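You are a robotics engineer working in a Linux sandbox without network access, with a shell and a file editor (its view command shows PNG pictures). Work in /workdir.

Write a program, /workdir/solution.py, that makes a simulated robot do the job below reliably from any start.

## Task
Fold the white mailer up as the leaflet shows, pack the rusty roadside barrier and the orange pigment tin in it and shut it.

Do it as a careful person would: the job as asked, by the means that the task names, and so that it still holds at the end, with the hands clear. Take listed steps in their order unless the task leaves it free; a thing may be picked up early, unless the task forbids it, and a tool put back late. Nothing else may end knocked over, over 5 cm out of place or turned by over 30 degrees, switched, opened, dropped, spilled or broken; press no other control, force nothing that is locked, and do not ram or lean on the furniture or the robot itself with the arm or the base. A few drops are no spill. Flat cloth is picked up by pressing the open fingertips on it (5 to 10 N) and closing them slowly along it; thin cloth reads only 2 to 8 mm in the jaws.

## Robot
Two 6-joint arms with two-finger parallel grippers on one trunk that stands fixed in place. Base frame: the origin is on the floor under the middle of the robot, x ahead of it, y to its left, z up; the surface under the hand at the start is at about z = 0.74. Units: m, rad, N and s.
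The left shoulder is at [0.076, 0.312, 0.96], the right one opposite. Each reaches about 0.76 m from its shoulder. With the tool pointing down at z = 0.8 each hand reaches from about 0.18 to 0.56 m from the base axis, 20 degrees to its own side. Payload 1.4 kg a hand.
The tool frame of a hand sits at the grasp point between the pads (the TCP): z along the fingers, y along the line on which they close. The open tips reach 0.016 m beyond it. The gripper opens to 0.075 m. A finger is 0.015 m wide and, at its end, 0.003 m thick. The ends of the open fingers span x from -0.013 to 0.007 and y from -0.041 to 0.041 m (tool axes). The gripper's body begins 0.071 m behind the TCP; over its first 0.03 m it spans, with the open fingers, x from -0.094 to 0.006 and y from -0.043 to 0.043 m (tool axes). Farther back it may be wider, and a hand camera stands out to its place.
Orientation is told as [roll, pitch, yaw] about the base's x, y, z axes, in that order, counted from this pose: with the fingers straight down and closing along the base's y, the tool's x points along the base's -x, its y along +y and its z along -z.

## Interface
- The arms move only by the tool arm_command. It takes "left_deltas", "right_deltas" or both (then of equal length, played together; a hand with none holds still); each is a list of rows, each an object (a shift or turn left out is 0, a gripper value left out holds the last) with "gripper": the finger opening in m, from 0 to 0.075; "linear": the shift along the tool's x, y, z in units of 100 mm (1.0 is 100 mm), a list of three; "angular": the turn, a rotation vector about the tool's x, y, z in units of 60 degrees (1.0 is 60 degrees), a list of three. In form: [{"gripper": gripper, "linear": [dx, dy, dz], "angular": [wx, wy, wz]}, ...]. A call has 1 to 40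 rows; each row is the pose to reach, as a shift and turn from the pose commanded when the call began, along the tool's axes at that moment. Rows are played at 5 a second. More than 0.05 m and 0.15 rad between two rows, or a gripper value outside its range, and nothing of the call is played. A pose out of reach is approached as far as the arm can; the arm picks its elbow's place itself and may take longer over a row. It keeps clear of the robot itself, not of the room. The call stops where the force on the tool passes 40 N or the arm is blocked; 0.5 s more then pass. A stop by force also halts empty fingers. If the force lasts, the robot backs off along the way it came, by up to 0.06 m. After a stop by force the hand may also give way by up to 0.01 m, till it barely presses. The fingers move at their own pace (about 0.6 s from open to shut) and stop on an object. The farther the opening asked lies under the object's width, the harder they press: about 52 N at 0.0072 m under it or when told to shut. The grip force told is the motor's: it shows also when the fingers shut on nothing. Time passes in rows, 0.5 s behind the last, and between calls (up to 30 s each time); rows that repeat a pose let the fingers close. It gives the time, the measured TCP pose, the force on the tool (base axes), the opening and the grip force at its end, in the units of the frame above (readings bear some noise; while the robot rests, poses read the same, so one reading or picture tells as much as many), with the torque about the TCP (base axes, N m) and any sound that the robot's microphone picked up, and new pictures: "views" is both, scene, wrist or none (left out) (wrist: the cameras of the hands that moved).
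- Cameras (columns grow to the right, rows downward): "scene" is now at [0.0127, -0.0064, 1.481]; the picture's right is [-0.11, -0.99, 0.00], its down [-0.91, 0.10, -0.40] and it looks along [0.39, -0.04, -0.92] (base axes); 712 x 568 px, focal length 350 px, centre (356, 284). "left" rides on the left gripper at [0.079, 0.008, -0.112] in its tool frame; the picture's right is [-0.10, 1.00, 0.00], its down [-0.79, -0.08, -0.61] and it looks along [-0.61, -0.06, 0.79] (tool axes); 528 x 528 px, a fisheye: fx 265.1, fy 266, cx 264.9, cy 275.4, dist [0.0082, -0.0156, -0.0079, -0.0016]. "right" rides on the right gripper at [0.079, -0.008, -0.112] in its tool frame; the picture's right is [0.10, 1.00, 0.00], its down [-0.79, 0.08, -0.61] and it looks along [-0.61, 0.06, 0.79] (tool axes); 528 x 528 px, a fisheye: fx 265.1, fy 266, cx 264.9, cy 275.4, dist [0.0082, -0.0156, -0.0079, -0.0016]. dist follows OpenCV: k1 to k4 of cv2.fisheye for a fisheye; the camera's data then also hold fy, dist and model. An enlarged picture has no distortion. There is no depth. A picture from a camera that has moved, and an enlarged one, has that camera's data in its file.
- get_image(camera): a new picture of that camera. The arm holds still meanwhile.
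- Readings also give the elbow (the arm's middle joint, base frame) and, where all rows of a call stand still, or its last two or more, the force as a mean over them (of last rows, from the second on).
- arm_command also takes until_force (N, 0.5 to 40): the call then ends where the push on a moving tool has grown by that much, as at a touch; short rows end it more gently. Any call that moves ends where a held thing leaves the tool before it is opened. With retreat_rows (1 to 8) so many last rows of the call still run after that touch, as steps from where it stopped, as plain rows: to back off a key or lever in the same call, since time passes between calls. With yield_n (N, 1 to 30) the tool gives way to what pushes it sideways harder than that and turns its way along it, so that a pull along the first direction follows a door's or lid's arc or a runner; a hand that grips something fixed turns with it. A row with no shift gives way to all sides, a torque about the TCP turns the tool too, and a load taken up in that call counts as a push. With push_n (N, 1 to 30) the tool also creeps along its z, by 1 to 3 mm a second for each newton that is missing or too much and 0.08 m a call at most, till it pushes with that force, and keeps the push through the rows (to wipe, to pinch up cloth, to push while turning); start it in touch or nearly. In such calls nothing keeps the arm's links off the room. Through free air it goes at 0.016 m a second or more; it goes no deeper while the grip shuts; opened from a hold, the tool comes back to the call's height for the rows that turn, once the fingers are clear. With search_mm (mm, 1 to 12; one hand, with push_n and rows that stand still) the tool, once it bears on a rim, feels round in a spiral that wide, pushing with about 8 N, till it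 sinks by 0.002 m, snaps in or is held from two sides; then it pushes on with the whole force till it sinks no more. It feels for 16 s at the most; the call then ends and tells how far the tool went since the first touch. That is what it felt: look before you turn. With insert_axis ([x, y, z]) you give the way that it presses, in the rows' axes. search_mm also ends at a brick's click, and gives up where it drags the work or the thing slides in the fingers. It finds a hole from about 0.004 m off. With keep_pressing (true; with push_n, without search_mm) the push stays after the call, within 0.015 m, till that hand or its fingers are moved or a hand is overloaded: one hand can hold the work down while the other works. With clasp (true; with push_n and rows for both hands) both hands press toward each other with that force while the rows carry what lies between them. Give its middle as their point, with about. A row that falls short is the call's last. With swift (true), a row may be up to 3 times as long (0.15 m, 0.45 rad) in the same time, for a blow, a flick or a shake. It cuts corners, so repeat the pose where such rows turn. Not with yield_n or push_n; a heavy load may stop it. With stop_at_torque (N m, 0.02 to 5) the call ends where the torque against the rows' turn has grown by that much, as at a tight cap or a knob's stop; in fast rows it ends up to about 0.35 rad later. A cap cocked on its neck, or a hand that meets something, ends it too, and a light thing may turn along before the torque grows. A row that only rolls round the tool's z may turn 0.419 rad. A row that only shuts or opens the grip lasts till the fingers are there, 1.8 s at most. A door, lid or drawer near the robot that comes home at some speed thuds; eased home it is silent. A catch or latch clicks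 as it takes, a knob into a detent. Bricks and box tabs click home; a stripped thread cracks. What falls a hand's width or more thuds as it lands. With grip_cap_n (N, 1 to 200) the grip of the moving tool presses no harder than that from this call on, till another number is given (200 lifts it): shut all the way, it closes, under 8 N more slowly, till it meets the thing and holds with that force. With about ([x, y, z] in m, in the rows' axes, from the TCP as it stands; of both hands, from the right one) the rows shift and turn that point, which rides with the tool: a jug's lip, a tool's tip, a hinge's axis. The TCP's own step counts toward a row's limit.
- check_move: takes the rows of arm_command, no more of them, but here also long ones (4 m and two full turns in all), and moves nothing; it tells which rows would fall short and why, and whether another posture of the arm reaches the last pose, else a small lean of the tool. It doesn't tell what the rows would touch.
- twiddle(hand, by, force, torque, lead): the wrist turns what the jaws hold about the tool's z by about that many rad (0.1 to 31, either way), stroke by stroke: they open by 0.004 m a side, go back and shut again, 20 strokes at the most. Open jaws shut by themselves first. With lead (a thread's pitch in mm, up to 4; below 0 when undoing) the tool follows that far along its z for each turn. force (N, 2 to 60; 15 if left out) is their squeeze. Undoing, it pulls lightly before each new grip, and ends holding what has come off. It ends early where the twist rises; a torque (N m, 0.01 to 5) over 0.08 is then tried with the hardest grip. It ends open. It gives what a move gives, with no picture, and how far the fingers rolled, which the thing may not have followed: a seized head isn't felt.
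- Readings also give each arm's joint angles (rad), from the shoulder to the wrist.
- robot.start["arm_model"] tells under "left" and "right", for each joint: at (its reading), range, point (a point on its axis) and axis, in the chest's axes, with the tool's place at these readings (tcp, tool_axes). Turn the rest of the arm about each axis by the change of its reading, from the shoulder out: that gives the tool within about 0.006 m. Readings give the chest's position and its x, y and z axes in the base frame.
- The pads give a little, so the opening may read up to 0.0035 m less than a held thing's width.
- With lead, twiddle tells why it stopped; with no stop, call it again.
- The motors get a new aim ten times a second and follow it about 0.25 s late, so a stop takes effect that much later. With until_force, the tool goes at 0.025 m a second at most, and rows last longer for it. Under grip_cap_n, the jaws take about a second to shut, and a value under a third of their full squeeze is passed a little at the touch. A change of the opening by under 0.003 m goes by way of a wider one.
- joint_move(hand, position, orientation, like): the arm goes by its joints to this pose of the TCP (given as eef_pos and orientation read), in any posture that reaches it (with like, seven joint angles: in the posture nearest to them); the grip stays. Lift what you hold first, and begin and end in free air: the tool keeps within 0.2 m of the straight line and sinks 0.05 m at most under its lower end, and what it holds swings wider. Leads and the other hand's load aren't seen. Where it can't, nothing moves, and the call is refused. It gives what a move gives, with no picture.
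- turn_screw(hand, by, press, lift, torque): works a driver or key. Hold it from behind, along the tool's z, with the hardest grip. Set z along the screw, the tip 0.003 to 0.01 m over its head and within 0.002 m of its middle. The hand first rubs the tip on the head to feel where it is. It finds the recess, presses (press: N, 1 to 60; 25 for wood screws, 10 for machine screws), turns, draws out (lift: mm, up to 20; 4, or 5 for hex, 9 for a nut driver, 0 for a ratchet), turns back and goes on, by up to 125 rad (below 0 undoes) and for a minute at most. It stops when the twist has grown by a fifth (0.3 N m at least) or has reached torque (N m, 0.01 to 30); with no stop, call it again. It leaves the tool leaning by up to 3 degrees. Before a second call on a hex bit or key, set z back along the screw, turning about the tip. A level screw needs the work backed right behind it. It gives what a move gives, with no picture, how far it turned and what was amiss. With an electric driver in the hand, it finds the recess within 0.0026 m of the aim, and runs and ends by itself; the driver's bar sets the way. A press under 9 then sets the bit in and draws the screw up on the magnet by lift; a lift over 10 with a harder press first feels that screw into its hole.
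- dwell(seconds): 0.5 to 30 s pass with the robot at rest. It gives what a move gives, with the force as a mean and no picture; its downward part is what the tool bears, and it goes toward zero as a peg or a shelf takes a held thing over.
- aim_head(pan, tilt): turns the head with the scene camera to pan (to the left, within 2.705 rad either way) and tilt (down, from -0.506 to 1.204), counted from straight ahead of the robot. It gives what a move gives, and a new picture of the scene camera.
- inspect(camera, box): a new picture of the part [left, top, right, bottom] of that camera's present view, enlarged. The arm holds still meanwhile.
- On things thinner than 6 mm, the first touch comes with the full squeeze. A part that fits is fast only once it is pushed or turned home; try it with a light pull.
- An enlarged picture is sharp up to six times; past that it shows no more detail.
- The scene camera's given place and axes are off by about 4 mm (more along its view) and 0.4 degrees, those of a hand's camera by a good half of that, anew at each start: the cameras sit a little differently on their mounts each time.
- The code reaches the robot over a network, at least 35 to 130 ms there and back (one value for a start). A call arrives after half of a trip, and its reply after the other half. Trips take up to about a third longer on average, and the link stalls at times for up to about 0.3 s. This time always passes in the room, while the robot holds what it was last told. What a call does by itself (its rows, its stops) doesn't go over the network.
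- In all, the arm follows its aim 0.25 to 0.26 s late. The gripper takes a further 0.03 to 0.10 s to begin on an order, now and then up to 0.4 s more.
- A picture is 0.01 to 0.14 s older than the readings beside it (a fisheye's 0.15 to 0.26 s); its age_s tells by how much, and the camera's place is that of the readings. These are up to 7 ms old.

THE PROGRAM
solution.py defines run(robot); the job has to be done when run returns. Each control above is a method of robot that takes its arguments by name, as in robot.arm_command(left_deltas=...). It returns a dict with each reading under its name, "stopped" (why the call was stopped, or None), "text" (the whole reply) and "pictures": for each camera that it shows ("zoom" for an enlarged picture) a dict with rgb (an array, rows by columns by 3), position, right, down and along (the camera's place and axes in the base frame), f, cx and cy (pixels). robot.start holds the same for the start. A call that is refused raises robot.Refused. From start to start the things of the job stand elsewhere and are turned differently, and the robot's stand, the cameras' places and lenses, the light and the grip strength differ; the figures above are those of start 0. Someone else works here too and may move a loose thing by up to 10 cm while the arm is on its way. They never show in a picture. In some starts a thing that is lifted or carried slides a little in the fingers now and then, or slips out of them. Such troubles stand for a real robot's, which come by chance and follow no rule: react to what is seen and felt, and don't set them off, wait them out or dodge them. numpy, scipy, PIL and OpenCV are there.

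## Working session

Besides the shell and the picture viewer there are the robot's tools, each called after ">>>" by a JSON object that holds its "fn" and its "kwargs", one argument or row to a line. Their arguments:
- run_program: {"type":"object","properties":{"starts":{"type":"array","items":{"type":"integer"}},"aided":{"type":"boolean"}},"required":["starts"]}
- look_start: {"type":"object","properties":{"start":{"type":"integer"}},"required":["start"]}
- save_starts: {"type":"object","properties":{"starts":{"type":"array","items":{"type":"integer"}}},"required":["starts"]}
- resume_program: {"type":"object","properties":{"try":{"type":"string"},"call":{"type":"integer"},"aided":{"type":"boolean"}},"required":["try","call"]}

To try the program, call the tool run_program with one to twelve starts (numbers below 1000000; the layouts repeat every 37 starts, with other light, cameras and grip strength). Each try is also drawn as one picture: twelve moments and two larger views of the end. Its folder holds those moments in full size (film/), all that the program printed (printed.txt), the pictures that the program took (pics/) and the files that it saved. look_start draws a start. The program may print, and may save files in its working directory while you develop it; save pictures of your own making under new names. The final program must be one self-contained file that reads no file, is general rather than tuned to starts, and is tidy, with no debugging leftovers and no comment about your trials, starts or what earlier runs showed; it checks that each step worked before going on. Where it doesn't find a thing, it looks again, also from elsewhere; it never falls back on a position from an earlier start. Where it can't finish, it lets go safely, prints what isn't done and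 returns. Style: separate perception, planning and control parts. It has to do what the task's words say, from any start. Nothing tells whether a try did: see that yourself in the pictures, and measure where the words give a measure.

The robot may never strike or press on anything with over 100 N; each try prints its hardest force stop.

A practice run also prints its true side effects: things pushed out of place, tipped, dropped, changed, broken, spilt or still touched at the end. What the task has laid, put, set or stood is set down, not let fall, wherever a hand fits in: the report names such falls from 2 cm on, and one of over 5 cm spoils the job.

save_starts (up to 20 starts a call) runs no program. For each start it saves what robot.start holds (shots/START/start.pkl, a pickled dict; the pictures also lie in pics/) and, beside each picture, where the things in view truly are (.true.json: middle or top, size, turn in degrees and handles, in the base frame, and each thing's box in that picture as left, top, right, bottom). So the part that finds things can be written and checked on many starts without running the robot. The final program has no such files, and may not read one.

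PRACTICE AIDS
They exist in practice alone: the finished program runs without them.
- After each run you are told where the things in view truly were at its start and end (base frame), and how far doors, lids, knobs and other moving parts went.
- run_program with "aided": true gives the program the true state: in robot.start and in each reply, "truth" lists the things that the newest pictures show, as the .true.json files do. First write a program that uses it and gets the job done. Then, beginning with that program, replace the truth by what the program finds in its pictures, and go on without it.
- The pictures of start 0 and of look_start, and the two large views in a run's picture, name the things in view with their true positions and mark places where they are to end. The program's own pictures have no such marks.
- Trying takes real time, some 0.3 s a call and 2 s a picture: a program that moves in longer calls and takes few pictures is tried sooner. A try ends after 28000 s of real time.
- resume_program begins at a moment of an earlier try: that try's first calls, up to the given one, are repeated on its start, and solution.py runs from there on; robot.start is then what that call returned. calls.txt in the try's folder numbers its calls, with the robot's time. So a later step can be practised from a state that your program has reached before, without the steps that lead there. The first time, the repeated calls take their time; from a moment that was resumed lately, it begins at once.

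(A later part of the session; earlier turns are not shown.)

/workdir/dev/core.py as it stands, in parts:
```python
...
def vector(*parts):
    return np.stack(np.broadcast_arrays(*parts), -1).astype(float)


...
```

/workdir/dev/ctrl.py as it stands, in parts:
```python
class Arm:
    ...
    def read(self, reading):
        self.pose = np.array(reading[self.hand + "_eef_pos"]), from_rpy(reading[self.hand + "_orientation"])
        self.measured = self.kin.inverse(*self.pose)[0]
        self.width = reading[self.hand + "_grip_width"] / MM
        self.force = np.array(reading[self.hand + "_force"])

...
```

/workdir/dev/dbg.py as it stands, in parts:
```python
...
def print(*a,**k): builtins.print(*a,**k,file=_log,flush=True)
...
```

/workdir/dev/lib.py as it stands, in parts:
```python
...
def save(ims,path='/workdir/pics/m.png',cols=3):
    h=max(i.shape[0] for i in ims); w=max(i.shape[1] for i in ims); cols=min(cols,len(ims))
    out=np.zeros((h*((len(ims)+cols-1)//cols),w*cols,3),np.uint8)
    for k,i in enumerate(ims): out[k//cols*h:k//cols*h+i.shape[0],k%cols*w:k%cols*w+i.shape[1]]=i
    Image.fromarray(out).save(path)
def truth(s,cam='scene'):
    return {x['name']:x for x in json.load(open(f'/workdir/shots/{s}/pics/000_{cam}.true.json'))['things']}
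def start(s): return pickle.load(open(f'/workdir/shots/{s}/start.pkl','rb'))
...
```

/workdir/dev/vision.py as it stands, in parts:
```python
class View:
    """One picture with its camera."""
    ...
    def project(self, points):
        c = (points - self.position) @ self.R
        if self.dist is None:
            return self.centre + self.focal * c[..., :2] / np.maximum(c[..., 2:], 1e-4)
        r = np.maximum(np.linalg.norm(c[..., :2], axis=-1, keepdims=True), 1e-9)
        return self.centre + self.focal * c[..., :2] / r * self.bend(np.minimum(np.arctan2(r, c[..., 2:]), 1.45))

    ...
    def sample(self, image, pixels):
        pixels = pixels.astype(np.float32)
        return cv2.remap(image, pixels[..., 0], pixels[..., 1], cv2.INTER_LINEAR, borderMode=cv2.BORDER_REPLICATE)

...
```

```bash
cd /workdir && cat dev/dbg.py dev/survey.py dev/fake.py dev/lib.py
```

```text
np.set_printoptions(precision=3, suppress=True, linewidth=220)
import builtins, pickle, os, time, sys, traceback
from PIL import Image
_log=open('log.txt','w')
def print(*a,**k): builtins.print(*a,**k,file=_log,flush=True)
TR={}
def short(n): return n[13:].replace('outer wall','wall').replace('wall top','top').replace('inner wall','inner').replace('lid wing','wing').replace('tuck flap','flap').replace('front wall','front').replace('back wall','back')
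def ab(n): return n.replace('left ','L').replace('right ','R').replace('front ear','fe').replace('back ear','be').replace(' ','')
class Spy:
    def __init__(s,robot,n=0): s.r=robot; s.n=n; s.start=robot.start; s.Refused=robot.Refused; s.fresh={}; s.t=0; s.upd(robot.start)
    def upd(s,r):
        s.t=r.get('time',s.t)
        for t in r.get('truth',[]):
            k=short(t['name']) if 'now' in t else t['name']; TR[k]=t['now'] if 'now' in t else t; s.fresh[k]=s.n
    def __getattr__(s,name):
        f=getattr(s.r,name)
        def call(**k):
            r=f(**k); s.n+=1; s.upd(r); open('texts.txt','a').write(f'#{s.n} {name} '+str({a:(len(b) if isinstance(b,list) else b) for a,b in k.items()})+'\n'+str(r.get('text'))+'\n')
            if r.get('stopped'): print(f'   !! call {s.n} stopped:',r['stopped'])
            if 'out of reach' in r.get('text',''): print(f'   !! call {s.n}',[l for l in r['text'].split('\n') if 'out of reach' in l][0][45:])
            if 'heard' in r.get('text',''): print(f'   ~~ call {s.n}',r['text'][r['text'].index('heard'):].split('\n')[0])
            return r
        return call
SPY=None
def truth_line(m=None):
    out=[f"{ab(k)}={TR[k]:.0f}{'' if SPY.fresh[k]==SPY.n else '?'}" for k in INDEX if k in TR and abs(TR[k])>1.5]
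    t=TR.get('white mailer')
    if t: out.append(f"@{t['centre'][0]*1000:.0f},{t['centre'][1]*1000:.0f},{t['yaw']:.0f}"+(f" z{t['centre'][2]*1000-741:.0f} tilt{t['tilt']}" if t['tilt'] or t['centre'][2]>0.7425 else ''))
    return ' '.join(out)
def est_line(m): return ' '.join(f"{ab(k)}={m[k]:.0f}" for k in INDEX if abs(m[k])>3.5)+f" @{m.origin[0]*1000:.0f},{m.origin[1]*1000:.0f},{m.yaw:.0f}"
def diff_line(m):
    t=TR.get('white mailer')
    if not t: return ''
    return 'true: '+' '.join(f"{ab(k)}={TR[k]:.0f}" for k in INDEX if k in TR and SPY.fresh[k]>=SPY.n-1 and abs(TR[k]-m[k])>3.5)+' '+truth_line().split('@')[-1]
LAST={}
def changes():
    out=[f"{ab(k)}={TR[k]:.0f}" for k in INDEX if k in TR and abs(TR[k]-LAST.get(k,0))>1.5]
    LAST.update({k:TR[k] for k in INDEX if k in TR and abs(TR[k]-LAST.get(k,0))>1.5})
    return ' '.join(out)+' @'+truth_line().split('@')[-1]
def overlay(view,m):
    im=view.rgb.copy(); im[view.blocked]=im[view.blocked]*0.6+[0,0,60]
    panel,place,pix,nor=outline_in(view,m.frames)
    if len(pix):
      off,f=find_edges(view,pix,nor,3)
      for p,o,ff in zip(pix,off,f): cv2.circle(im,tuple(np.round(p*16).astype(int).tolist()),16,(0,200,0) if ff and abs(o)<1.5 else (255,0,0),-1,cv2.LINE_AA,4)
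    return im
def tell(J,h,tag):
    a=J.hands[h]; m=J.mailer; R=a.kin.forward(a.angles())[1]
    loc=lambda p:np.round((p-m.origin)@m.R*1000).astype(int).tolist()
    e=(a.place()-a.kin.forward(a.target)[0]-a.shift)@m.R*1000
    print(f"  [{SPY.n}] {tag} {h[0].upper()} tip{loc(a.place(TIP))} err{np.round(e).astype(int).tolist()} w={a.width:.1f} F{np.round(a.force@m.R).astype(int).tolist()} |",changes())
def snap(J,h=None,scene=True):
    if h: J.eyes.wrist(h)
    if scene: J.eyes.close_up(rim_of(J.mailer))
def instrument(cls):
    track=Eyes.track
    def track2(s,m,views,*aa):
        pickle.dump((m,[{**v.__dict__,'bright':None} for v in views],aa,{k:TR[k] for k in TR if SPY.fresh[k]>=SPY.n-2}),open(f'look{SPY.n:03}.pkl','wb'))
        r=m2,ag,ex=track(s,m,views,*aa); ims=[overlay(v,m2) for v in views]; H=max(i.shape[0] for i in ims)
        Image.fromarray(np.hstack([np.pad(i,((0,H-i.shape[0]),(0,0),(0,0))) for i in ims])).save(f'ov{SPY.n:03}.jpg',quality=88)
        print(f"  [{SPY.n}] look {ag.sum():.0f}/{ex.sum():.0f}",est_line(m2),'|',diff_line(m2))
        return r
    Eyes.track=track2
    fa=cls.find_again
    def fa2(s): print('  !! ASTRAY',traceback.format_exc().strip().split('\n')[-3].strip()[-60:]); assert RECOVER; return fa(s)
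    cls.find_again=fa2
    choose=Planner.choose
    def choose2(s,hand,build,ranges,*a,**k):
        c,v=choose(s,hand,build,ranges,*a,**k)
        s.count=getattr(s,'count',0)+1
        return c,v
    Planner.choose=choose2
    app=cls.approach
    def app2(s,plan):
        print(f"  plan({s.planner.count}) {plan.move.what} {plan.hand[0].upper()} {plan.cost:.1f}",' '.join(f'{k}={x:.0f}' for k,x in plan.values.items())); s.planner.count=0
        return app(s,plan)
    cls.approach=app2
def checkpoint(J,name):
    r=J.hands.robot; rep=J.hands.reply; J.hands.robot=J.eyes.robot=None; J.hands.reply={k:v for k,v in rep.items() if k!='pictures'}
    pickle.dump((J,SPY.n,dict(TR)),open(f'cp_{name}.pkl','wb')); J.hands.robot=J.eyes.robot=r
    print(f'== {name} call {SPY.n} t={SPY.t:.0f} real={time.time()-T0:.0f}')
T0=time.time()
def begin(robot,cls):
    """new job, or the one of /workdir/resume.txt when resumed"""
    global SPY
    if robot.start.get('time',0)>0.5:
        path=open('/workdir/resume.txt').read().strip(); J,n,tr=pickle.load(open(path,'rb'))
        SPY=Spy(robot,n); TR.update(tr); SPY.fresh={k:0 for k in TR}; J.hands.robot=J.eyes.robot=SPY; J.__class__=cls; J.__dict__.setdefault('unsure',{}); J.hands.__dict__.setdefault('clicks',0)
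        return J,path.split('cp_')[-1][:-4]
    SPY=Spy(robot); return cls(SPY),None
def stages(robot,cls,todo,until=None):
    register(); instrument(cls); J,done=begin(robot,cls); names=[n for n,_ in todo]
    try:
        for n,f in todo[names.index(done)+1 if done else 0:]:
            print('>>',n); f(J); checkpoint(J,n)
            if n==until: break
    except Exception: print(traceback.format_exc()[-900:])
def register():
    import types
    m=types.ModuleType('sol'); sys.modules['sol']=m; mine=Mailer.__module__
    for k,v in list(globals().items()):
        if isinstance(v,type) and v.__module__==mine: v.__module__='sol'; setattr(m,k,v)
def cal(J):
    s=J.calibrate(); print(len(s),'sights',[(h,np.degrees(J.eyes.errors[h][:6]).round(1),(J.eyes.errors[h][6:9]*1000).round(1)) for h in HANDS],J.eyes.head_error*1000)
    J.look()
def sur(J):
    J.survey(); r=J.room; print(np.round([r.near,r.far,r.right,r.left],3),est_line(J.mailer),{k:(b.centre.round(3).tolist(),round(np.degrees(b.yaw))) for k,b in J.room.blocks.items()})
EACH=False; RECOVER=True


class Overhead:
    """A picture as seen from straight above: rows run along the base's x, columns along its y."""

    def __init__(self, view, low, high, cell, height=TABLE):
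        self.low, self.cell = np.array(low, float), cell
        x, y = np.meshgrid(np.arange(low[0], high[0], cell), np.arange(low[1], high[1], cell), indexing="ij")
        pixels = view.project(vector(x, y, height))
        self.seen = view.sees(pixels)
        self.colour = np.log(view.sample(view.rgb, pixels).astype(np.float32) + 6)
        self.xy = vector(x, y)

    def tones(self, wood):
        """Against the table's wood: how much lighter, redder and bluer each cell is."""
        red, green, blue = np.moveaxis(cv2.GaussianBlur(self.colour, (0, 0), 0.8) - wood, -1, 0)
        return green, red - green, blue - green


def blobs(mask, opening=1, closing=1):
    mask = cv2.morphologyEx(mask.astype(np.uint8), cv2.MORPH_CLOSE, np.ones((closing, closing)))
    count, labels = cv2.connectedComponents(cv2.morphologyEx(mask, cv2.MORPH_OPEN, np.ones((opening, opening))))
    return sorted((labels == i for i in range(1, count)), key=lambda blob: -blob.sum())


def wood_colour(top):
    red, green, blue = np.moveaxis(top.colour, -1, 0)
    brown = top.seen & (green - blue > 0.2) & (red - green > 0.08) & (red - green < green - blue)
    brown &= green > np.percentile(green[top.seen], 35)
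    return np.median(top.colour[blobs(brown, 5)[0]], 0) if brown.sum() > 500 else None


def find_table(top, wood):
    """The near, far, right and left edge of the table as far as it shows."""
    light, red, blue = top.tones(wood)
    bare = top.seen & (np.abs(light) < 0.35) & (np.abs(red) < 0.07) & (np.abs(blue) < 0.11)
    xy = top.xy[np.any(blobs(bare, 5)[:3], 0)]
    (near, right), (far, left) = np.percentile(xy, [0.2, 99.8], axis=0)
    return near, far, right, left


def covered_by(mailer, view, top, margin):
    """The cells of an overhead picture that the mailer hides."""
    mask = np.zeros(top.seen.shape, np.uint8)
    for p, (R, t) in zip(PANELS, mailer.frames):
        corners = view.on_plane(view.project(p.outline @ R[:, :2].T + t), TABLE)
        cv2.fillPoly(mask, [np.round((corners[:, 1::-1] - top.low[::-1]) / top.cell).astype(np.int32)], 1)
    return cv2.dilate(mask, np.ones((2 * int(margin / top.cell) + 1,) * 2)) > 0


def find_mailer(view, wood, mailer, count=1):
    """Places at which a mailer of this shape is pale where the wood round it is not, the best first."""
    cell, half = 0.005, 90
    top = Overhead(view, (0.1, -0.35), (0.75, 0.65), cell)
    frame = Overhead(view, mailer.origin[:2] - half * cell, mailer.origin[:2] + (half + 0.5) * cell, cell)
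    light, _, blue = top.tones(wood)
    pale = np.clip(np.minimum((blue - 0.06) / 0.08, (light + blue + 0.45) / 0.15), 0, 1)
    pale = np.pad(np.where(top.seen & (light > -0.9), 2 * pale - 1, 0), half).astype(np.float32)
    found = []
    for yaw in range(-180, 180, 4):
        shape = covered_by(mailer.laid(*mailer.origin[:2], yaw), view, frame, 0).astype(np.float32)
        ring = cv2.dilate(shape, np.ones((9, 9))) - shape
        match = cv2.matchTemplate(pale, shape / shape.sum() - ring / ring.sum(), cv2.TM_CCORR) / 2
        found.append((match.max(), *top.xy.reshape(-1, 2)[match.argmax()], yaw))
    found = np.array(found)
    peaks = found[(found[:, 0] >= np.roll(found[:, 0], 1)) & (found[:, 0] >= np.roll(found[:, 0], -1))]
    return [mailer.laid(*pose) for score, *pose in sorted(peaks.tolist(), reverse=True)[:count] if score > 0.35]


def leaflet_at(x, y, yaw, width=0.43):
    """The leaning board whose foot ends here on the left."""
    lean = np.radians(26)
    centre = np.r_[x, y, TABLE] + rot(UP, yaw) @ rot((0, 1, 0), lean) @ [0.06, -width / 2, 0.15]
    return Block(centre, (0.124, width, 0.31), yaw, lean)


def find_leaflet(top, wood, table, covered):
    """The board that stands at the back of the table, from the line of its foot."""
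    near, far, right, left = table
    light, _, blue = top.tones(wood)
    x, y = np.moveaxis(top.xy, -1, 0)
    pale = (blue > 0.12) & (light > 0) & ~covered & (x > near) & (x < far - 0.03) & (y > right) & (y < left)
    boards = blobs(pale, 3, 9)
    if not boards or boards[0].sum() * top.cell ** 2 < 0.015:
        return None
    columns = np.flatnonzero(boards[0].any(0))
    foot = top.xy[boards[0].argmax(0)[columns], columns]
    on_line = np.abs(foot[:, 0] - np.median(foot[:, 0])) < 0.04
    for within in (0.02, 0.01, 0.006):
        line = np.polyfit(foot[on_line, 1], foot[on_line, 0], 1)
        on_line = np.abs(foot[:, 0] - np.polyval(line, foot[:, 1])) < within
    end = foot[on_line, 1].max() + 0.005
    yaw = -np.arctan(line[0])
    return leaflet_at(np.polyval(line, end), end, yaw)


GOODS = {"barrier": (0.144, 0.036, 0.024), "tin": (0.041, 0.041, 0.019)}


def find_goods(view, wood, table, mailer):
    """The barrier as a dull, dark bar and the tin as an orange disc."""
    near, far, right, left = table
    top = Overhead(view, (near - 0.03, right), (far, left), 0.002)
    light, red, blue = top.tones(wood)
    free = top.seen & ~covered_by(mailer, view, top, 0.004)
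    found = {}
    for blob in blobs(free & (light < -0.25) & (red < 0.03) & (light > -1.5), 3, 7):
        (x, y), size, angle = cv2.minAreaRect(top.xy[blob].astype(np.float32))
        if 0.125 < max(size) < 0.175 and 0.025 < min(size) < 0.06 and "barrier" not in found:
            found["barrier"] = Block((x, y, TABLE + 0.012), GOODS["barrier"],
                                     np.radians(angle + 90 * (size[1] > size[0])))
    for blob in blobs(free & (red > 0.3), 1, 9):
        (x, y), radius = cv2.minEnclosingCircle(top.xy[blob].astype(np.float32))
        on_barrier = "barrier" in found and found["barrier"].gaps(np.r_[x, y, TABLE]) < 0.01
        if 0.016 < radius < 0.034 and not on_barrier and "tin" not in found:
            middle = view.on_plane(view.project(np.r_[x, y, TABLE]), TABLE + 0.009)
            found["tin"] = Block(middle, GOODS["tin"])
    return found
"""dry run: fake.py checkpoint  (perfect arms, looks change nothing)"""
import sys,os,time; os.chdir('/tmp'); cp=sys.argv[1]
src=open('/workdir/solution.py').read().replace("open('/workdir/resume.txt').read().strip()",repr(cp)).replace("_log=open('log.txt','w')","_log=sys.stdout").replace("import builtins, pickle","import sys, builtins, pickle")
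exec(src); exec(open('/workdir/dev/why.py').read())
def play(s,rows,**o):
    SPY.n+=1
    for h,poses in rows.items():
        a=s[h]; *a.aim,a.opening=poses[-1]; a.adrift=False; a.width=max(a.opening,3) if a.opening!=40 else 68
        a.measured=a.target-a.offsets-a.kin.sag(a.target)+a.kin.FLEX*a.torque; a.pose=a.kin.forward(a.measured)[:2]; SPY.t+=0.2*len(poses)+0.6
    s.clicks+=1; return True
Hands.play=play
def instrument(cls):
    cls.look=lambda s,*a,**k:None; cp0=globals()["checkpoint"]; globals()["checkpoint"]=lambda J,n:(cp0(J,n),print(est_line(J.mailer)))
    ch=Planner.choose
    def choose2(s,hand,build,ranges,*a,**k):
        t=time.time(); c,v=ch(s,hand,build,ranges,*a,**k)
        if not getattr(s,'quiet',0):
            print(f"  plan {hand[0].upper()} {c:.1f}",' '.join(f'{k}={x:.0f}' for k,x in v.items()),f'{time.time()-t:.1f}s')
            if c>float(os.environ.get('WHY',1e9)): print(why(s,hand,build(**v),*a[:1]))
        return c,v
    Planner.choose=choose2
tell=lambda *a:None; snap=tell
class R: start={'time':1}; Refused=Exception; dwell=lambda **k:{}
run(R)
import json,sys,os,glob,pickle
from PIL import Image
for _f in os.environ.get('PARTS','core model vision').split(): exec(open(f'/workdir/dev/{_f}.py').read())
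np.set_printoptions(precision=4, suppress=True, linewidth=200)
def loadpic(path):
    path=path[:-4] if path.endswith('.png') else path
    d=json.load(open(path+'.json')); d['rgb']=np.array(Image.open(path+'.png').convert('RGB')); return d
def overlay(view,m,scale=2,all=True):
    im=cv2.resize(view.rgb,None,fx=scale,fy=scale,interpolation=cv2.INTER_CUBIC).copy()
    panel,place,pix,nor=outline_in(view,m.frames)
    if len(pix):
      off,f=find_edges(view,pix,nor,3)
      for p,o,ff in zip(pix,off,f):
        c=(0,255,0) if ff and abs(o)<1.3 else (255,0,0)
        cv2.circle(im,tuple(np.round(((p+0.5)*scale-0.5)*16).astype(int).tolist()),16,c,-1,cv2.LINE_AA,4)
    return im
def save(ims,path='/workdir/pics/m.png',cols=3):
    h=max(i.shape[0] for i in ims); w=max(i.shape[1] for i in ims); cols=min(cols,len(ims))
    out=np.zeros((h*((len(ims)+cols-1)//cols),w*cols,3),np.uint8)
    for k,i in enumerate(ims): out[k//cols*h:k//cols*h+i.shape[0],k%cols*w:k%cols*w+i.shape[1]]=i
    Image.fromarray(out).save(path)
def truth(s,cam='scene'):
    return {x['name']:x for x in json.load(open(f'/workdir/shots/{s}/pics/000_{cam}.true.json'))['things']}
def start(s): return pickle.load(open(f'/workdir/shots/{s}/start.pkl','rb'))
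def recs(d):
    out=[]; f=open(d+'/rec.pkl','rb')
    try:
        while True: out.append(pickle.load(f))
    except EOFError: return out
def lastrun(): return sorted(glob.glob('/workdir/runs/*'))[-1]
```

```bash
cd /workdir && cat dev/vision.py dev/why.py; ls runs/048_start2 runs/048_start2/pics | head -60; sed -n '/^#425/,$p' runs/048_start2/texts.txt | grep -v -E "joint angles|elbow|chest|head pan|orientation|wrist_torque" | head -120
```

```text
class View:
    """One picture with its camera."""

    def __init__(self, picture):
        self.rgb = np.asarray(picture["rgb"])
        self.position = np.array(picture["position"], float)
        u, _, vt = np.linalg.svd(np.column_stack([picture[k] for k in ("right", "down", "along")]))
        self.R = u @ vt
        self.focal = np.array([picture["f"], picture.get("fy", picture["f"])])
        self.centre = np.array([picture["cx"], picture["cy"]])
        self.dist = picture["dist"] if picture.get("model") == "fisheye" else None
        self.bright = np.log(cv2.GaussianBlur(self.rgb[..., 2].astype(np.float32), (0, 0), 0.7) + 12)
        self.blocked = np.zeros(self.rgb.shape[:2], bool)
        self.spread = np.r_[[0.004] * 3, [0.007] * 3]
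        self.hub = self.position.copy()

    def bend(self, angle):
        return angle * (1 + sum(k * angle ** (2 * i + 2) for i, k in enumerate(self.dist)))

    def project(self, points):
        c = (points - self.position) @ self.R
        if self.dist is None:
            return self.centre + self.focal * c[..., :2] / np.maximum(c[..., 2:], 1e-4)
        r = np.maximum(np.linalg.norm(c[..., :2], axis=-1, keepdims=True), 1e-9)
        return self.centre + self.focal * c[..., :2] / r * self.bend(np.minimum(np.arctan2(r, c[..., 2:]), 1.45))

    def rays(self, pixels):
        d = (np.asarray(pixels, float) - self.centre) / self.focal
        if self.dist is not None:
            r = np.maximum(np.linalg.norm(d, axis=-1, keepdims=True), 1e-9)
            table = np.linspace(0, 1.3, 200)
            d = d / r * np.tan(np.interp(r, self.bend(table), table))
        return np.concatenate([d, np.ones_like(d[..., :1])], -1) @ self.R.T

    def on_plane(self, pixels, z):
        d = self.rays(pixels)
        return self.position + d * (z - self.position[2]) / d[..., 2:]

    def sample(self, image, pixels):
        pixels = pixels.astype(np.float32)
        return cv2.remap(image, pixels[..., 0], pixels[..., 1], cv2.INTER_LINEAR, borderMode=cv2.BORDER_REPLICATE)

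    def sees(self, pixels):
        i = np.round(pixels).astype(int)
        ok = ((i >= 2) & (i < np.array(self.rgb.shape[1::-1]) - 2)).all(-1)
        ok[ok] = ~self.blocked[i[ok][:, 1], i[ok][:, 0]]
        return ok

    def nudge(self, step):
        turn = cv2.Rodrigues(step[3:])[0]
        self.position = self.hub + step[:3] + turn @ (self.position - self.hub)
        self.hub = self.hub + step[:3]
        self.R = turn @ self.R


def edge_samples(spacing=0.004):
    """Points along all cut edges: their panel, place, direction and the way out of the card."""
    rows = []
    for i, p in enumerate(PANELS):
        for cut in p.cuts:
            for a, b in zip(cut[:-1], cut[1:]):
                length = np.linalg.norm(b - a)
                count = int(round(length / spacing))
                if length < 0.005:
                    continue
                along = (b - a) / length
                out = np.array([along[1], -along[0]])
                if p.holds(((a + b) / 2 + out * 0.0015)[None])[0]:
                    out = -out
                rows += [(i, *(a + (b - a) * (k + 0.5) / count), 0, *along, 0, *out, 0) for k in range(count)]
    rows = np.array(rows)
    return rows[:, 0].astype(int), rows[:, 1:4], rows[:, 4:7], rows[:, 7:10]


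EDGES = edge_samples()


def card_along(frames, eye, points, skip):
    """Whether a panel lies in front of each point, and whether one lies behind it."""
    before, behind = np.zeros((2, len(points)), bool)
    distance = np.linalg.norm(points - eye, axis=1)
    for i, (p, (R, t)) in enumerate(zip(PANELS, frames)):
        e, d = (eye - t) @ R, (points - eye) @ R / distance[:, None]
        slope = np.where(np.abs(d[:, 2]) < 1e-6, 1e-6, d[:, 2])
        for face in (-CARD / 2, CARD / 2):
            reach = (face - e[2]) / slope
            hit = (reach > 0) & (skip != i) & p.holds(e[:2] + d[:, :2] * np.clip(reach, 0, 3)[:, None])
            before |= hit & (reach < distance - 0.001)
            behind |= hit & (reach >= distance - 0.001)
    return before, behind


def outline_in(view, frames, counted=None):
    """The rims of the white faces that this view shows against something darker."""
    panel, place, along, out = EDGES if counted is None else (v[counted[EDGES[0]]] for v in EDGES)
    R, t = (np.array(v)[panel] for v in zip(*frames))
    place, along, out = (np.einsum("nij,nj->ni", R, v) for v in (place, along, out))
    place = place + t
    sight = view.position - place
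    sight /= np.linalg.norm(sight, axis=1, keepdims=True)
    facing = np.sum(R[:, :, 2] * sight, 1)
    place = place + R[:, :, 2] * np.sign(facing)[:, None] * CARD / 2
    pixel = view.project(place)
    tangent = view.project(place + along * 0.001) - pixel
    normal = tangent[:, ::-1] * [1, -1] / np.maximum(np.linalg.norm(tangent, axis=1, keepdims=True), 1e-9)
    face_width = np.sum((view.project(place + out * 0.001) - pixel) * normal, 1)
    cut_width = np.sum((view.project(place - R[:, :, 2] * np.sign(facing)[:, None] * CARD) - pixel) * normal, 1)
    edge_on = (np.abs(facing) <= 0.1) & (np.sum(sight * out, 1) > 0.3) & (np.abs(cut_width) > 1.5)
    sense = np.sign(np.where(edge_on, cut_width, face_width))
    normal, cut_width = normal * sense[:, None], cut_width * sense
    before, behind = card_along(frames, view.position, place + out * 0.002, panel)
    hidden = card_along(frames, view.position, place - out * 0.002, panel)[0]
    ok = view.sees(pixel) & ~before & ~hidden & (~behind | (cut_width > 1.0)) & ((np.abs(facing) > 0.1) | edge_on)
    ok &= (sight @ view.R[:, 2] < -0.3) & (np.linalg.norm(tangent, axis=1) > 0.15)
    return panel[ok], place[ok], pixel[ok], normal[ok]


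def find_edges(view, pixel, normal, reach):
    """How far along each normal the picture steps from white to darker, and whether it does."""
    steps = np.arange(-reach - 2, reach + 2.1, 1.0)
    line = pixel[:, None] + normal[:, None] * steps[:, None]
    profile = view.sample(view.bright, line)
    drop = np.exp(profile[:, :-2]) - np.exp(profile[:, 2:])
    drop /= np.exp(profile).max(1, keepdims=True)
    drop[~view.sees(line[:, 1:-1] + 2 * normal[:, None]) | ~view.sees(line[:, 1:-1] - 2 * normal[:, None])] = 0
    peak = (drop[:, 1:-1] >= drop[:, :-2]) & (drop[:, 1:-1] >= drop[:, 2:])
    score = np.where(peak, np.minimum(drop[:, 1:-1], 0.22), 0) * np.exp(-0.5 * (steps[2:-2] / reach) ** 2)
    best = score.argmax(1) + 1
    a, b, c = (drop[np.arange(len(best)), best + k] for k in (-1, 0, 1))
    offset = steps[best + 1] + np.clip(0.5 * (a - c) / np.minimum(a - 2 * b + c, -1e-6), -0.5, 0.5)
    return offset, b > 0.08


def agreement(mailer, views, counted):
    """By how many points the edges found where the counted panels should show outweigh those missed."""
    total = 0.0
    for view in views:
        panel, _, pixel, normal = outline_in(view, mailer.frames, counted)
        if len(panel):
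            offset, found = find_edges(view, pixel, normal, 4)
            total += np.sum(found * np.exp(-0.5 * (offset / 2.5) ** 2) - 0.3)
    return total


def fit_mailer(mailer, views, pose_spread, angle_spread, counted=None, reaches=(30, 20, 12, 8, 5, 3, 3)):
    """Moves the mailer, its creases and the cameras, each within its spread, till the outlines agree.

    Gives the mailer, and for each panel how many points of its edges agree and how many should show.
    """
    count = 6 + len(PANELS)
    spread = np.concatenate([pose_spread, angle_spread] + [v.spread for v in views]) + 1e-7
    moved = np.zeros(len(spread))
    for reach in reaches:
        hinges = np.array([R @ p.pivot + t for p, (R, t) in zip(PANELS, mailer.frames)])
        axes = np.array([R @ p.axis for p, (R, t) in zip(PANELS, mailer.frames)])
        rows, offsets, owners, expected = [], [], [], np.zeros(len(PANELS))
        for k, view in enumerate(views):
            panel, place, pixel, normal = outline_in(view, mailer.frames, counted)
            if not len(panel):
                continue
            expected += np.bincount(panel, minlength=len(PANELS))
            offset, found = find_edges(view, pixel, normal, reach)
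            panel, place, pixel, normal, offset = (v[found] for v in (panel, place, pixel, normal, offset))
            pull = np.stack([np.sum((view.project(place + d * 1e-4) - pixel) * normal, 1) for d in np.eye(3)], 1) * 1e4
            J = np.zeros((len(panel), len(spread)))
            J[:, :6] = np.hstack([pull, np.cross(place - mailer.origin, pull)])
            J[:, 6:count] = np.sum(np.cross(axes, place[:, None] - hinges) * pull[:, None], 2) * CARRIED_BY[panel]
            J[:, count + 6 * k:count + 6 * k + 6] = -np.hstack([pull, np.cross(place - view.hub, pull)])
            rows.append(J * spread)
            offsets.append(offset)
            owners.append(panel)
        if not rows:
            return mailer, expected, expected
        J, offset, panel = np.vstack(rows), np.concatenate(offsets), np.concatenate(owners)
        step = np.zeros(len(spread))
        noise = 1.0 + reach / 3
        for scale in reach * np.array([1.0, 0.5, 0.3, 0.2, 0.2]):
            weight = 1 / (1 + ((offset - J @ step) / scale) ** 2) / noise ** 2
            step = np.linalg.solve(J.T @ (J * weight[:, None]) + np.eye(len(spread)), J.T @ (weight * offset) - moved)
        moved += step
        miss = np.abs(offset - J @ step)
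        step = step * spread
        mailer = Mailer(mailer.origin + step[:3], cv2.Rodrigues(step[3:6])[0] @ mailer.R, mailer.angles + step[6:count])
        for k, view in enumerate(views):
            view.nudge(step[count + 6 * k:count + 6 * k + 6])
    return mailer, np.bincount(panel[miss < 1.5], minlength=len(PANELS)), expected


def find_fingertip(view, guess):
    """The pixel of a dark fingertip's end before a bright ground."""
    fine = 6
    grid = np.stack(np.meshgrid(np.arange(-20, 20, 1 / fine), np.arange(-16, 24, 1 / fine)), -1)
    patch = view.sample(view.rgb[..., 0].astype(np.float32), guess + grid)
    level = (np.percentile(patch, 3) + np.median(patch[:10 * fine])) / 2
    labels = cv2.connectedComponents((patch < level).astype(np.uint8))[1]
    if not labels[-1].any():
        return None
    rows, columns = np.nonzero(labels == np.bincount(labels[-1][labels[-1] > 0]).argmax())
    end = rows < rows.min() + 4 * fine
    if rows.min() == 0 or not 10 < end.sum() / fine ** 2 < 36:
        return None
    return guess + [columns[end].mean() / fine - 20, rows.min() / fine - 16]


def mount_error(view, p, R, opening):
    """How far a hand camera sits from its given place, in tool axes, by where it sees the fingertips."""
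    tips = p + np.array([[0.0056, s * (opening / 2 + 0.00185), 0.016] for s in (-1, 1)]) @ R.T
    guess = view.project(tips)
    seen = [find_fingertip(view, g) for g in guess]
    if any(s is None for s in seen):
        return None
    shift = np.zeros(3)
    for _ in range(3):
        now = view.project(tips - R @ shift)
        J = np.stack([(view.project(tips - R @ (shift + d * 1e-4)) - now).ravel() for d in np.eye(3)], 1) * 1e4
        miss = (np.array(seen) - now).ravel()
        shift += np.linalg.lstsq(J, miss, rcond=None)[0]
    return shift - [0, 0, 0.0025] if np.abs(miss).max() < 1.2 and np.linalg.norm(shift) < 0.015 else None
def why(pl,hand,stroke,others=None):
    """per step: tightest joint, tightest gap"""
    kin=pl.kin[hand]; out=[]
    for part,steps in stroke.items():
        row=[]
        for s in steps:
            q,mg=kin.inverse(s.p,s.R); d=np.minimum(q-kin.LOW,kin.HIGH-q); j=d.argmin()
            b=arm_balls(kin,q,s.opening); g=pl.room.gaps(b,s.mailer,s.touch,others); i=g.argmin()
            t=''
            if mg<0.15: t+=f"J{j+1}={np.degrees(q[j]):.0f}" if d[j]<=mg+1e-9 else f"far{mg:.2f}"
            if g[i]<0.7:
                who='finger' if FINGERS[i] else 'link' if i>=len(HAND) else 'cam' if HAND[i,0]>0.01 else 'body'
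                cg=card_gaps(s.mailer,b[i:i+1])[:,0]; cg[[INDEX[n] for n in s.touch if n in INDEX]]+=FINGERS[i]; cg[[INDEX[n[:-5]] for n in s.touch if n.endswith(' face')]]+=TIPS[i]
                c={PANELS[cg.argmin()].name:cg.min(),'table':b[i,2]-TABLE+(FINGERS[i] and 'table' in s.touch),'trunk':min(k.gaps(b[i]) for k in TRUNK),**{k:v.gaps(b[i]) for k,v in pl.room.blocks.items()}}
                k=min(c,key=c.get); k=k if (c[k]-RADII[i])/SLACK[i]<g[i]+0.05 else 'arm'
                t+=f" {who}/{k}:{g[i]:.1f}"
            row.append(t or '.')
        out.append(part+': '+', '.join(row))
    return '\n'.join(out)
runs/048_start2:
calls.txt
cp_end.pkl
cp_llift.pkl
cp_lroll.pkl
film
film.png
log.txt
look377.pkl
look381.pkl
look390.pkl
look393.pkl
look432.pkl
look438.pkl
ov377.jpg
ov381.jpg
ov390.jpg
ov393.jpg
ov432.jpg
ov438.jpg
pics
printed.txt
solution.py
texts.txt

runs/048_start2/pics:
435_right.json
435_right.png
436_zoom.json
436_zoom.png
439_left.json
439_left.png
440_zoom.json
440_zoom.png
449_left.json
449_left.png
450_zoom.json
450_zoom.png
452_left.json
452_left.png
453_zoom.json
453_zoom.png
492_left.json
492_left.png
493_zoom.json
493_zoom.png
500_zoom.json
500_zoom.png
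#425 arm_command {'left_deltas': 1}
time: 962.0
left_eef_pos: [0.4019, 0.1686, 0.7595]
left_force: [-0.5, -1.2, 30.1]
left_mean force: [-0.76, -1.52, 29.76]
left_grip_width: 0.0116
left_finger_force: 0.1
right_eef_pos: [0.4094, -0.0236, 0.796]
right_force: [0.9, 0.4, -0.5]
right_mean force: [0.3, 0.44, 0.27]
right_grip_width: 0.0086
right_finger_force: 56.2
left joints allow a turn about the tool's z of: [2.269, -1.571]
stops so far: 7, the hardest at 42 N
#426 arm_command {'grip_cap_n': 25, 'left_deltas': 2}
time: 963.2
left_eef_pos: [0.4018, 0.1686, 0.7594]
left_force: [-0.6, 1.6, 31.2]
left_mean force: [-1.1, 0.41, 31.2]
left_grip_width: 0.0095
left_finger_force: 22.3
right_eef_pos: [0.4094, -0.0236, 0.796]
right_force: [1.2, 0.5, -0.8]
right_mean force: [1.09, 0.36, -0.19]
right_grip_width: 0.0086
right_finger_force: 55.6
left joints allow a turn about the tool's z of: [2.269, -1.571]
stops so far: 7, the hardest at 42 N
#427 arm_command {'grip_cap_n': 25, 'left_deltas': 2}
time: 964.2
left_eef_pos: [0.4023, 0.1674, 0.7593]
left_force: [-0.6, -0.9, 30.2]
left_mean force: [-0.26, -1.46, 29.38]
left_grip_width: 0.0132
left_finger_force: 0.1
right_eef_pos: [0.4095, -0.0235, 0.7961]
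right_force: [-0.5, -0.4, -0.2]
right_mean force: [0.45, 0.11, 0.38]
right_grip_width: 0.0086
right_finger_force: 56.9
left joints allow a turn about the tool's z of: [2.269, -1.571]
stops so far: 7, the hardest at 42 N
#428 arm_command {'grip_cap_n': 200, 'left_deltas': 20}
time: 968.7
left_eef_pos: [0.4054, 0.1656, 0.7675]
left_force: [2.6, -4.0, 1.6]
left_grip_width: 0.0262
left_finger_force: 0.0
right_eef_pos: [0.4095, -0.0231, 0.7963]
right_force: [0.9, 2.1, -0.3]
right_grip_width: 0.0086
right_finger_force: 55.9
left joints allow a turn about the tool's z of: [2.618, -1.571]
stops so far: 7, the hardest at 42 N
#429 arm_command {'grip_cap_n': 200, 'left_deltas': 6}
time: 970.5
left_eef_pos: [0.3925, 0.1737, 0.7875]
left_force: [-2.1, 2.5, -1.4]
left_grip_width: 0.0262
left_finger_force: 0.2
right_eef_pos: [0.4088, -0.0207, 0.796]
right_force: [-0.2, -0.3, 0.5]
right_grip_width: 0.0086
right_finger_force: 56.2
left joints allow a turn about the tool's z of: [2.618, -1.571]
stops so far: 7, the hardest at 42 N
#430 arm_command {'grip_cap_n': 200, 'left_deltas': 8}
time: 972.7
left_eef_pos: [0.3949, 0.1763, 0.8337]
left_force: [4.3, -4.6, -1.1]
left_grip_width: 0.0262
left_finger_force: 0.2
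right_eef_pos: [0.4087, -0.0204, 0.7961]
right_force: [0.2, 0.4, 0.4]
right_grip_width: 0.0086
right_finger_force: 55.7
left joints allow a turn about the tool's z of: [2.618, -1.571]
stops so far: 7, the hardest at 42 N
#431 get_image {'camera': 'left'}
taken
#432 inspect {'camera': 'scene', 'box': 4}
4.14 times; it has an f, cx and cy of its own
#433 arm_command {'right_deltas': 18}
time: 977.5
left_eef_pos: [0.3953, 0.1762, 0.8339]
left_force: [0.4, 0.2, -1.8]
left_grip_width: 0.0262
left_finger_force: 0.0
right_eef_pos: [0.3726, -0.008, 0.8833]
right_force: [3.6, 3.0, -2.3]
right_grip_width: 0.0338
right_finger_force: 0.1
right joints allow a turn about the tool's z of: [1.396, -2.618]
stops so far: 7, the hardest at 42 N
#434 arm_command {'left_deltas': 19}
time: 981.9
left_eef_pos: [0.1693, 0.5489, 1.0057]
left_force: [-1.2, -1.8, -0.7]
left_grip_width: 0.0751
left_finger_force: 0.0
right_eef_pos: [0.3725, -0.008, 0.8831]
right_force: [1.4, 0.8, -1.8]
right_grip_width: 0.0338
right_finger_force: 0.0
left joints allow a turn about the tool's z of: [1.92, -2.269]
stops so far: 7, the hardest at 42 N
#435 arm_command {'left_deltas': 1}
time: 982.8
left_eef_pos: [0.1676, 0.5484, 1.001]
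left_force: [3.8, 4.0, 3.0]
left_grip_width: 0.0751
left_finger_force: 0.1
right_eef_pos: [0.3724, -0.008, 0.8831]
right_force: [1.6, 0.9, -1.4]
right_grip_width: 0.0338
right_finger_force: 0.0
left joints allow a turn about the tool's z of: [1.92, -2.443]
stops so far: 7, the hardest at 42 N
#436 arm_command {'right_deltas': 25}
time: 988.4
```

```bash
cd /workdir && python3 -c "
from PIL import Image
a=Image.open('runs/048_start2/ov432.jpg'); b=Image.open('runs/048_start2/ov438.jpg'); c=Image.open('runs/048_start2/pics/500_zoom.png').convert('RGB')
W=max(a.width,b.width+c.width); im=Image.new('RGB',(W,a.height+b.height)); im.paste(a,(0,0)); im.paste(b,(0,a.height)); im.paste(c,(b.width,a.height)); im.save('pics/m.png'); print(im.size)"; ls runs/048_start2/film; tail -22 runs/048_start2/calls.txt
```

```text
(1424, 1136)
00_802s.png
01_802s.png
02_845s.png
03_845s.png
04_890s.png
05_890s.png
06_938s.png
07_938s.png
08_988s.png
09_988s.png
10_990s.png
11_990s.png
417 944.9 s arm_command
418 949.9 s arm_command
419 951.1 s arm_command
420 952.5 s arm_command
421 953.5 s arm_command
422 958.7 s arm_command
423 959.8 s arm_command
424 960.8 s arm_command
425 962.0 s arm_command
426 963.2 s arm_command
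427 964.2 s arm_command
428 968.7 s arm_command
429 970.5 s arm_command
430 972.7 s arm_command
431 972.8 s get_image
432 972.9 s inspect
433 977.5 s arm_command
434 981.9 s arm_command
435 982.8 s arm_command
436 988.4 s arm_command
437 989.7 s arm_command
438 989.8 s inspect
```

View /workdir/pics/m.png

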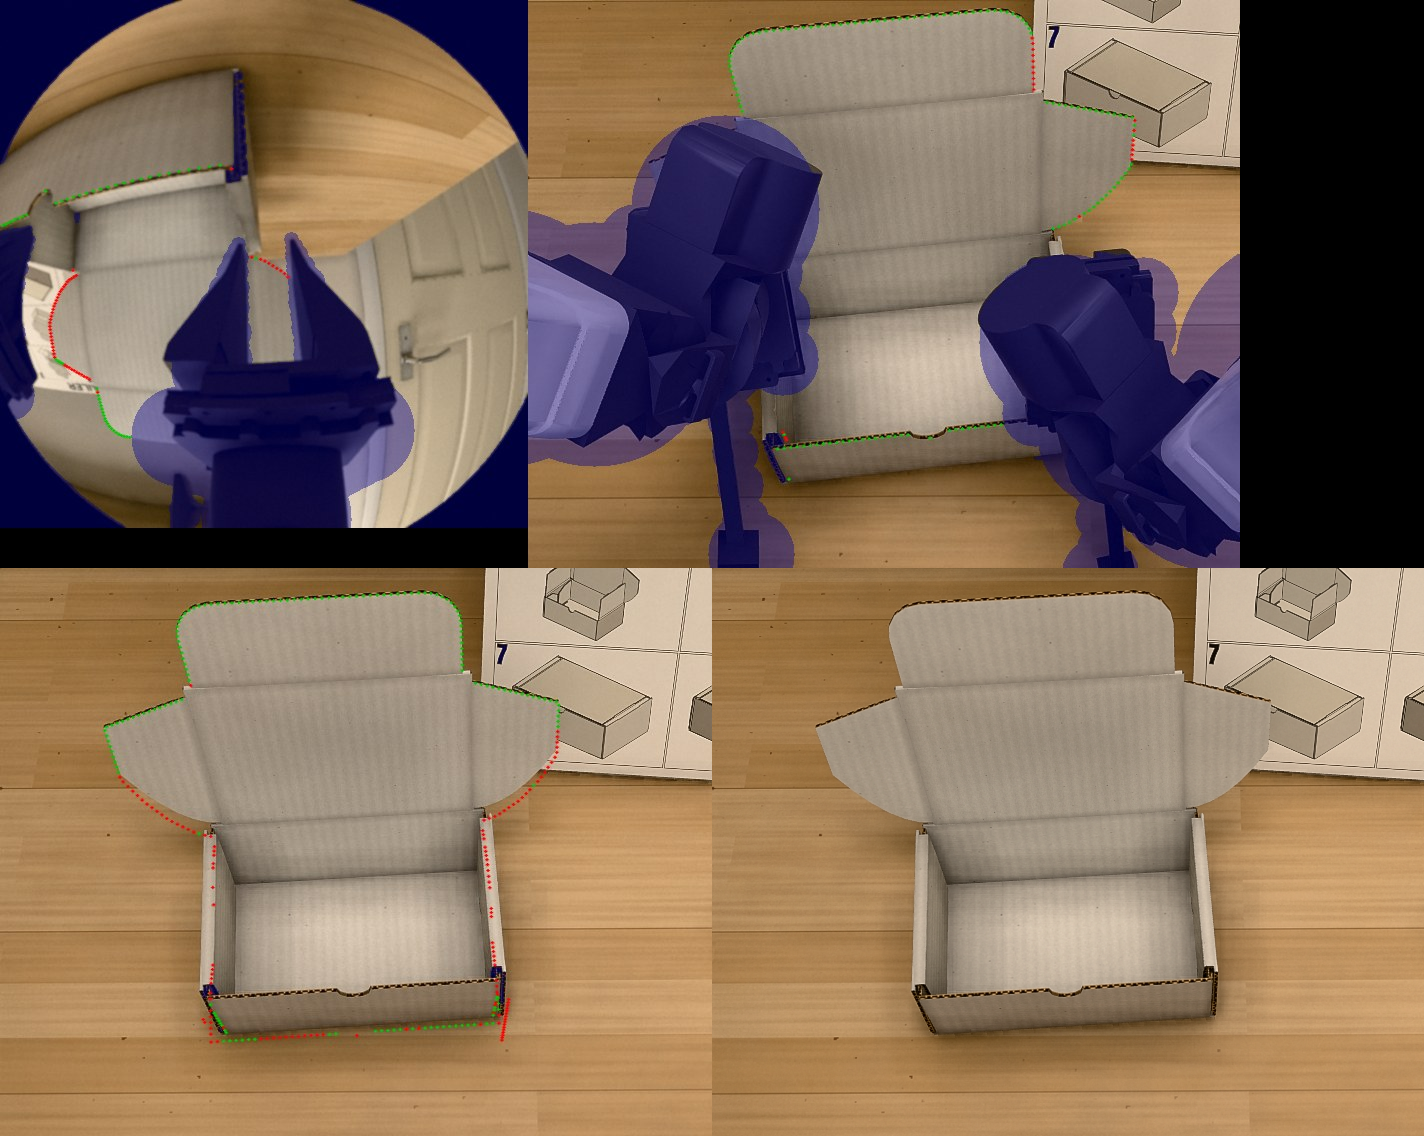

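```bash
cd /workdir && cat > /tmp/g.py <<'E'
import os; os.environ['PARTS']='core model vision'
exec(open('/workdir/dev/lib.py').read())
ims=[]
for s in range(20):
    t=truth(s); im=start(s)['pictures']['scene']['rgb']
    b=t['rusty roadside barrier']; c=t['orange pigment tin']
    print(s,b['centre'],b['yaw'],b.get('size'),c['centre'],c.get('size'), t['white mailer']['centre'],t['white mailer']['yaw'])
    v=View(start(s)['pictures']['scene'])
    x,y=np.meshgrid(np.linspace(0.68,0.15,265),np.linspace(0.14,-0.5,320),indexing='ij')
    ims.append(v.sample(im,v.project(vector(x,y,0.75))))
print(b,c)
save(ims,cols=5)
E
python3 /tmp/g.py; ls runs/04[4-8]*/pics | grep right | head -30
```

```text
0 [0.484, -0.181, 0.752] 99.0 [0.144, 0.036, 0.024] [0.58, -0.167, 0.749] [0.041, 0.041, 0.019] [0.445, 0.142, 0.741] -52.0
1 [0.351, -0.204, 0.752] 20.0 [0.144, 0.036, 0.024] [0.37, -0.098, 0.749] [0.041, 0.041, 0.019] [0.375, 0.286, 0.741] -114.0
2 [0.4, -0.359, 0.752] 166.0 [0.144, 0.036, 0.024] [0.401, -0.219, 0.749] [0.041, 0.041, 0.019] [0.426, 0.18, 0.741] -42.0
3 [0.419, -0.315, 0.752] 75.0 [0.144, 0.036, 0.024] [0.334, -0.143, 0.749] [0.041, 0.041, 0.019] [0.428, 0.152, 0.741] -108.0
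4 [0.354, -0.042, 0.752] 0.0 [0.144, 0.036, 0.024] [0.468, -0.136, 0.749] [0.041, 0.041, 0.019] [0.443, 0.219, 0.741] -69.0
5 [0.489, -0.217, 0.752] -104.0 [0.144, 0.036, 0.024] [0.339, -0.026, 0.749] [0.041, 0.041, 0.019] [0.345, 0.265, 0.741] -104.0
6 [0.282, -0.099, 0.752] -91.0 [0.144, 0.036, 0.024] [0.309, -0.208, 0.749] [0.041, 0.041, 0.019] [0.451, 0.191, 0.741] 10.0
7 [0.319, -0.105, 0.752] -80.0 [0.144, 0.036, 0.024] [0.299, 0.043, 0.749] [0.041, 0.041, 0.019] [0.291, 0.37, 0.741] -86.0
8 [0.538, -0.246, 0.752] -146.0 [0.144, 0.036, 0.024] [0.52, -0.138, 0.749] [0.041, 0.041, 0.019] [0.495, 0.218, 0.741] -67.0
9 [0.436, -0.15, 0.752] -73.0 [0.144, 0.036, 0.024] [0.528, -0.102, 0.749] [0.041, 0.041, 0.019] [0.442, 0.19, 0.741] -72.0
10 [0.516, -0.159, 0.752] 15.0 [0.144, 0.036, 0.024] [0.402, -0.072, 0.749] [0.041, 0.041, 0.019] [0.409, 0.25, 0.741] -101.0
11 [0.49, -0.195, 0.752] 19.0 [0.144, 0.036, 0.024] [0.356, -0.221, 0.749] [0.041, 0.041, 0.019] [0.371, 0.141, 0.741] -75.0
12 [0.392, -0.348, 0.752] -31.0 [0.144, 0.036, 0.024] [0.403, -0.234, 0.749] [0.041, 0.041, 0.019] [0.371, -0.001, 0.741] 53.0
13 [0.369, -0.172, 0.752] -16.0 [0.144, 0.036, 0.024] [0.483, -0.286, 0.749] [0.041, 0.041, 0.019] [0.441, 0.172, 0.741] -101.0
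14 [0.235, -0.264, 0.752] 66.0 [0.144, 0.036, 0.024] [0.419, -0.074, 0.749] [0.041, 0.041, 0.019] [0.328, 0.166, 0.741] 153.0
15 [0.432, -0.237, 0.752] 38.0 [0.144, 0.036, 0.024] [0.44, -0.342, 0.749] [0.041, 0.041, 0.019] [0.456, 0.083, 0.741] -43.0
16 [0.243, -0.012, 0.752] 108.0 [0.144, 0.036, 0.024] [0.484, 0.033, 0.749] [0.041, 0.041, 0.019] [0.311, 0.281, 0.741] -60.0
17 [0.498, -0.148, 0.752] -21.0 [0.144, 0.036, 0.024] [0.359, -0.289, 0.749] [0.041, 0.041, 0.019] [0.458, 0.187, 0.741] -72.0
18 [0.471, 0.024, 0.752] 121.0 [0.144, 0.036, 0.024] [0.307, -0.074, 0.749] [0.041, 0.041, 0.019] [0.394, 0.308, 0.741] -105.0
19 [0.413, -0.11, 0.752] 3.0 [0.144, 0.036, 0.024] [0.528, 0.04, 0.749] [0.041, 0.041, 0.019] [0.402, 0.359, 0.741] -80.0
{'name': 'rusty roadside barrier', 'centre': [0.413, -0.11, 0.752], 'size': [0.144, 0.036, 0.024], 'yaw': 3.0, 'tilt': 0, 'foot_top_z': [0.74, 0.764], 'box': [446, 341, 466, 393]} {'name': 'orange pigment tin', 'centre': [0.528, 0.04, 0.749], 'size': [0.041, 0.041, 0.019], 'yaw': 7.0, 'tilt': 0, 'foot_top_z': [0.74, 0.759], 'box': [405, 306, 420, 320]}
376_right.json
376_right.png
385_right.json
385_right.png
398_right.json
398_right.png
418_right.json
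418_right.png
421_right.json
421_right.png
399_right.json
399_right.png
415_right.json
415_right.png
420_right.json
420_right.png
428_right.json
428_right.png
400_right.json
400_right.png
445_right.json
445_right.png
400_right.json
400_right.png
427_right.json
427_right.png
435_right.json
435_right.png
```

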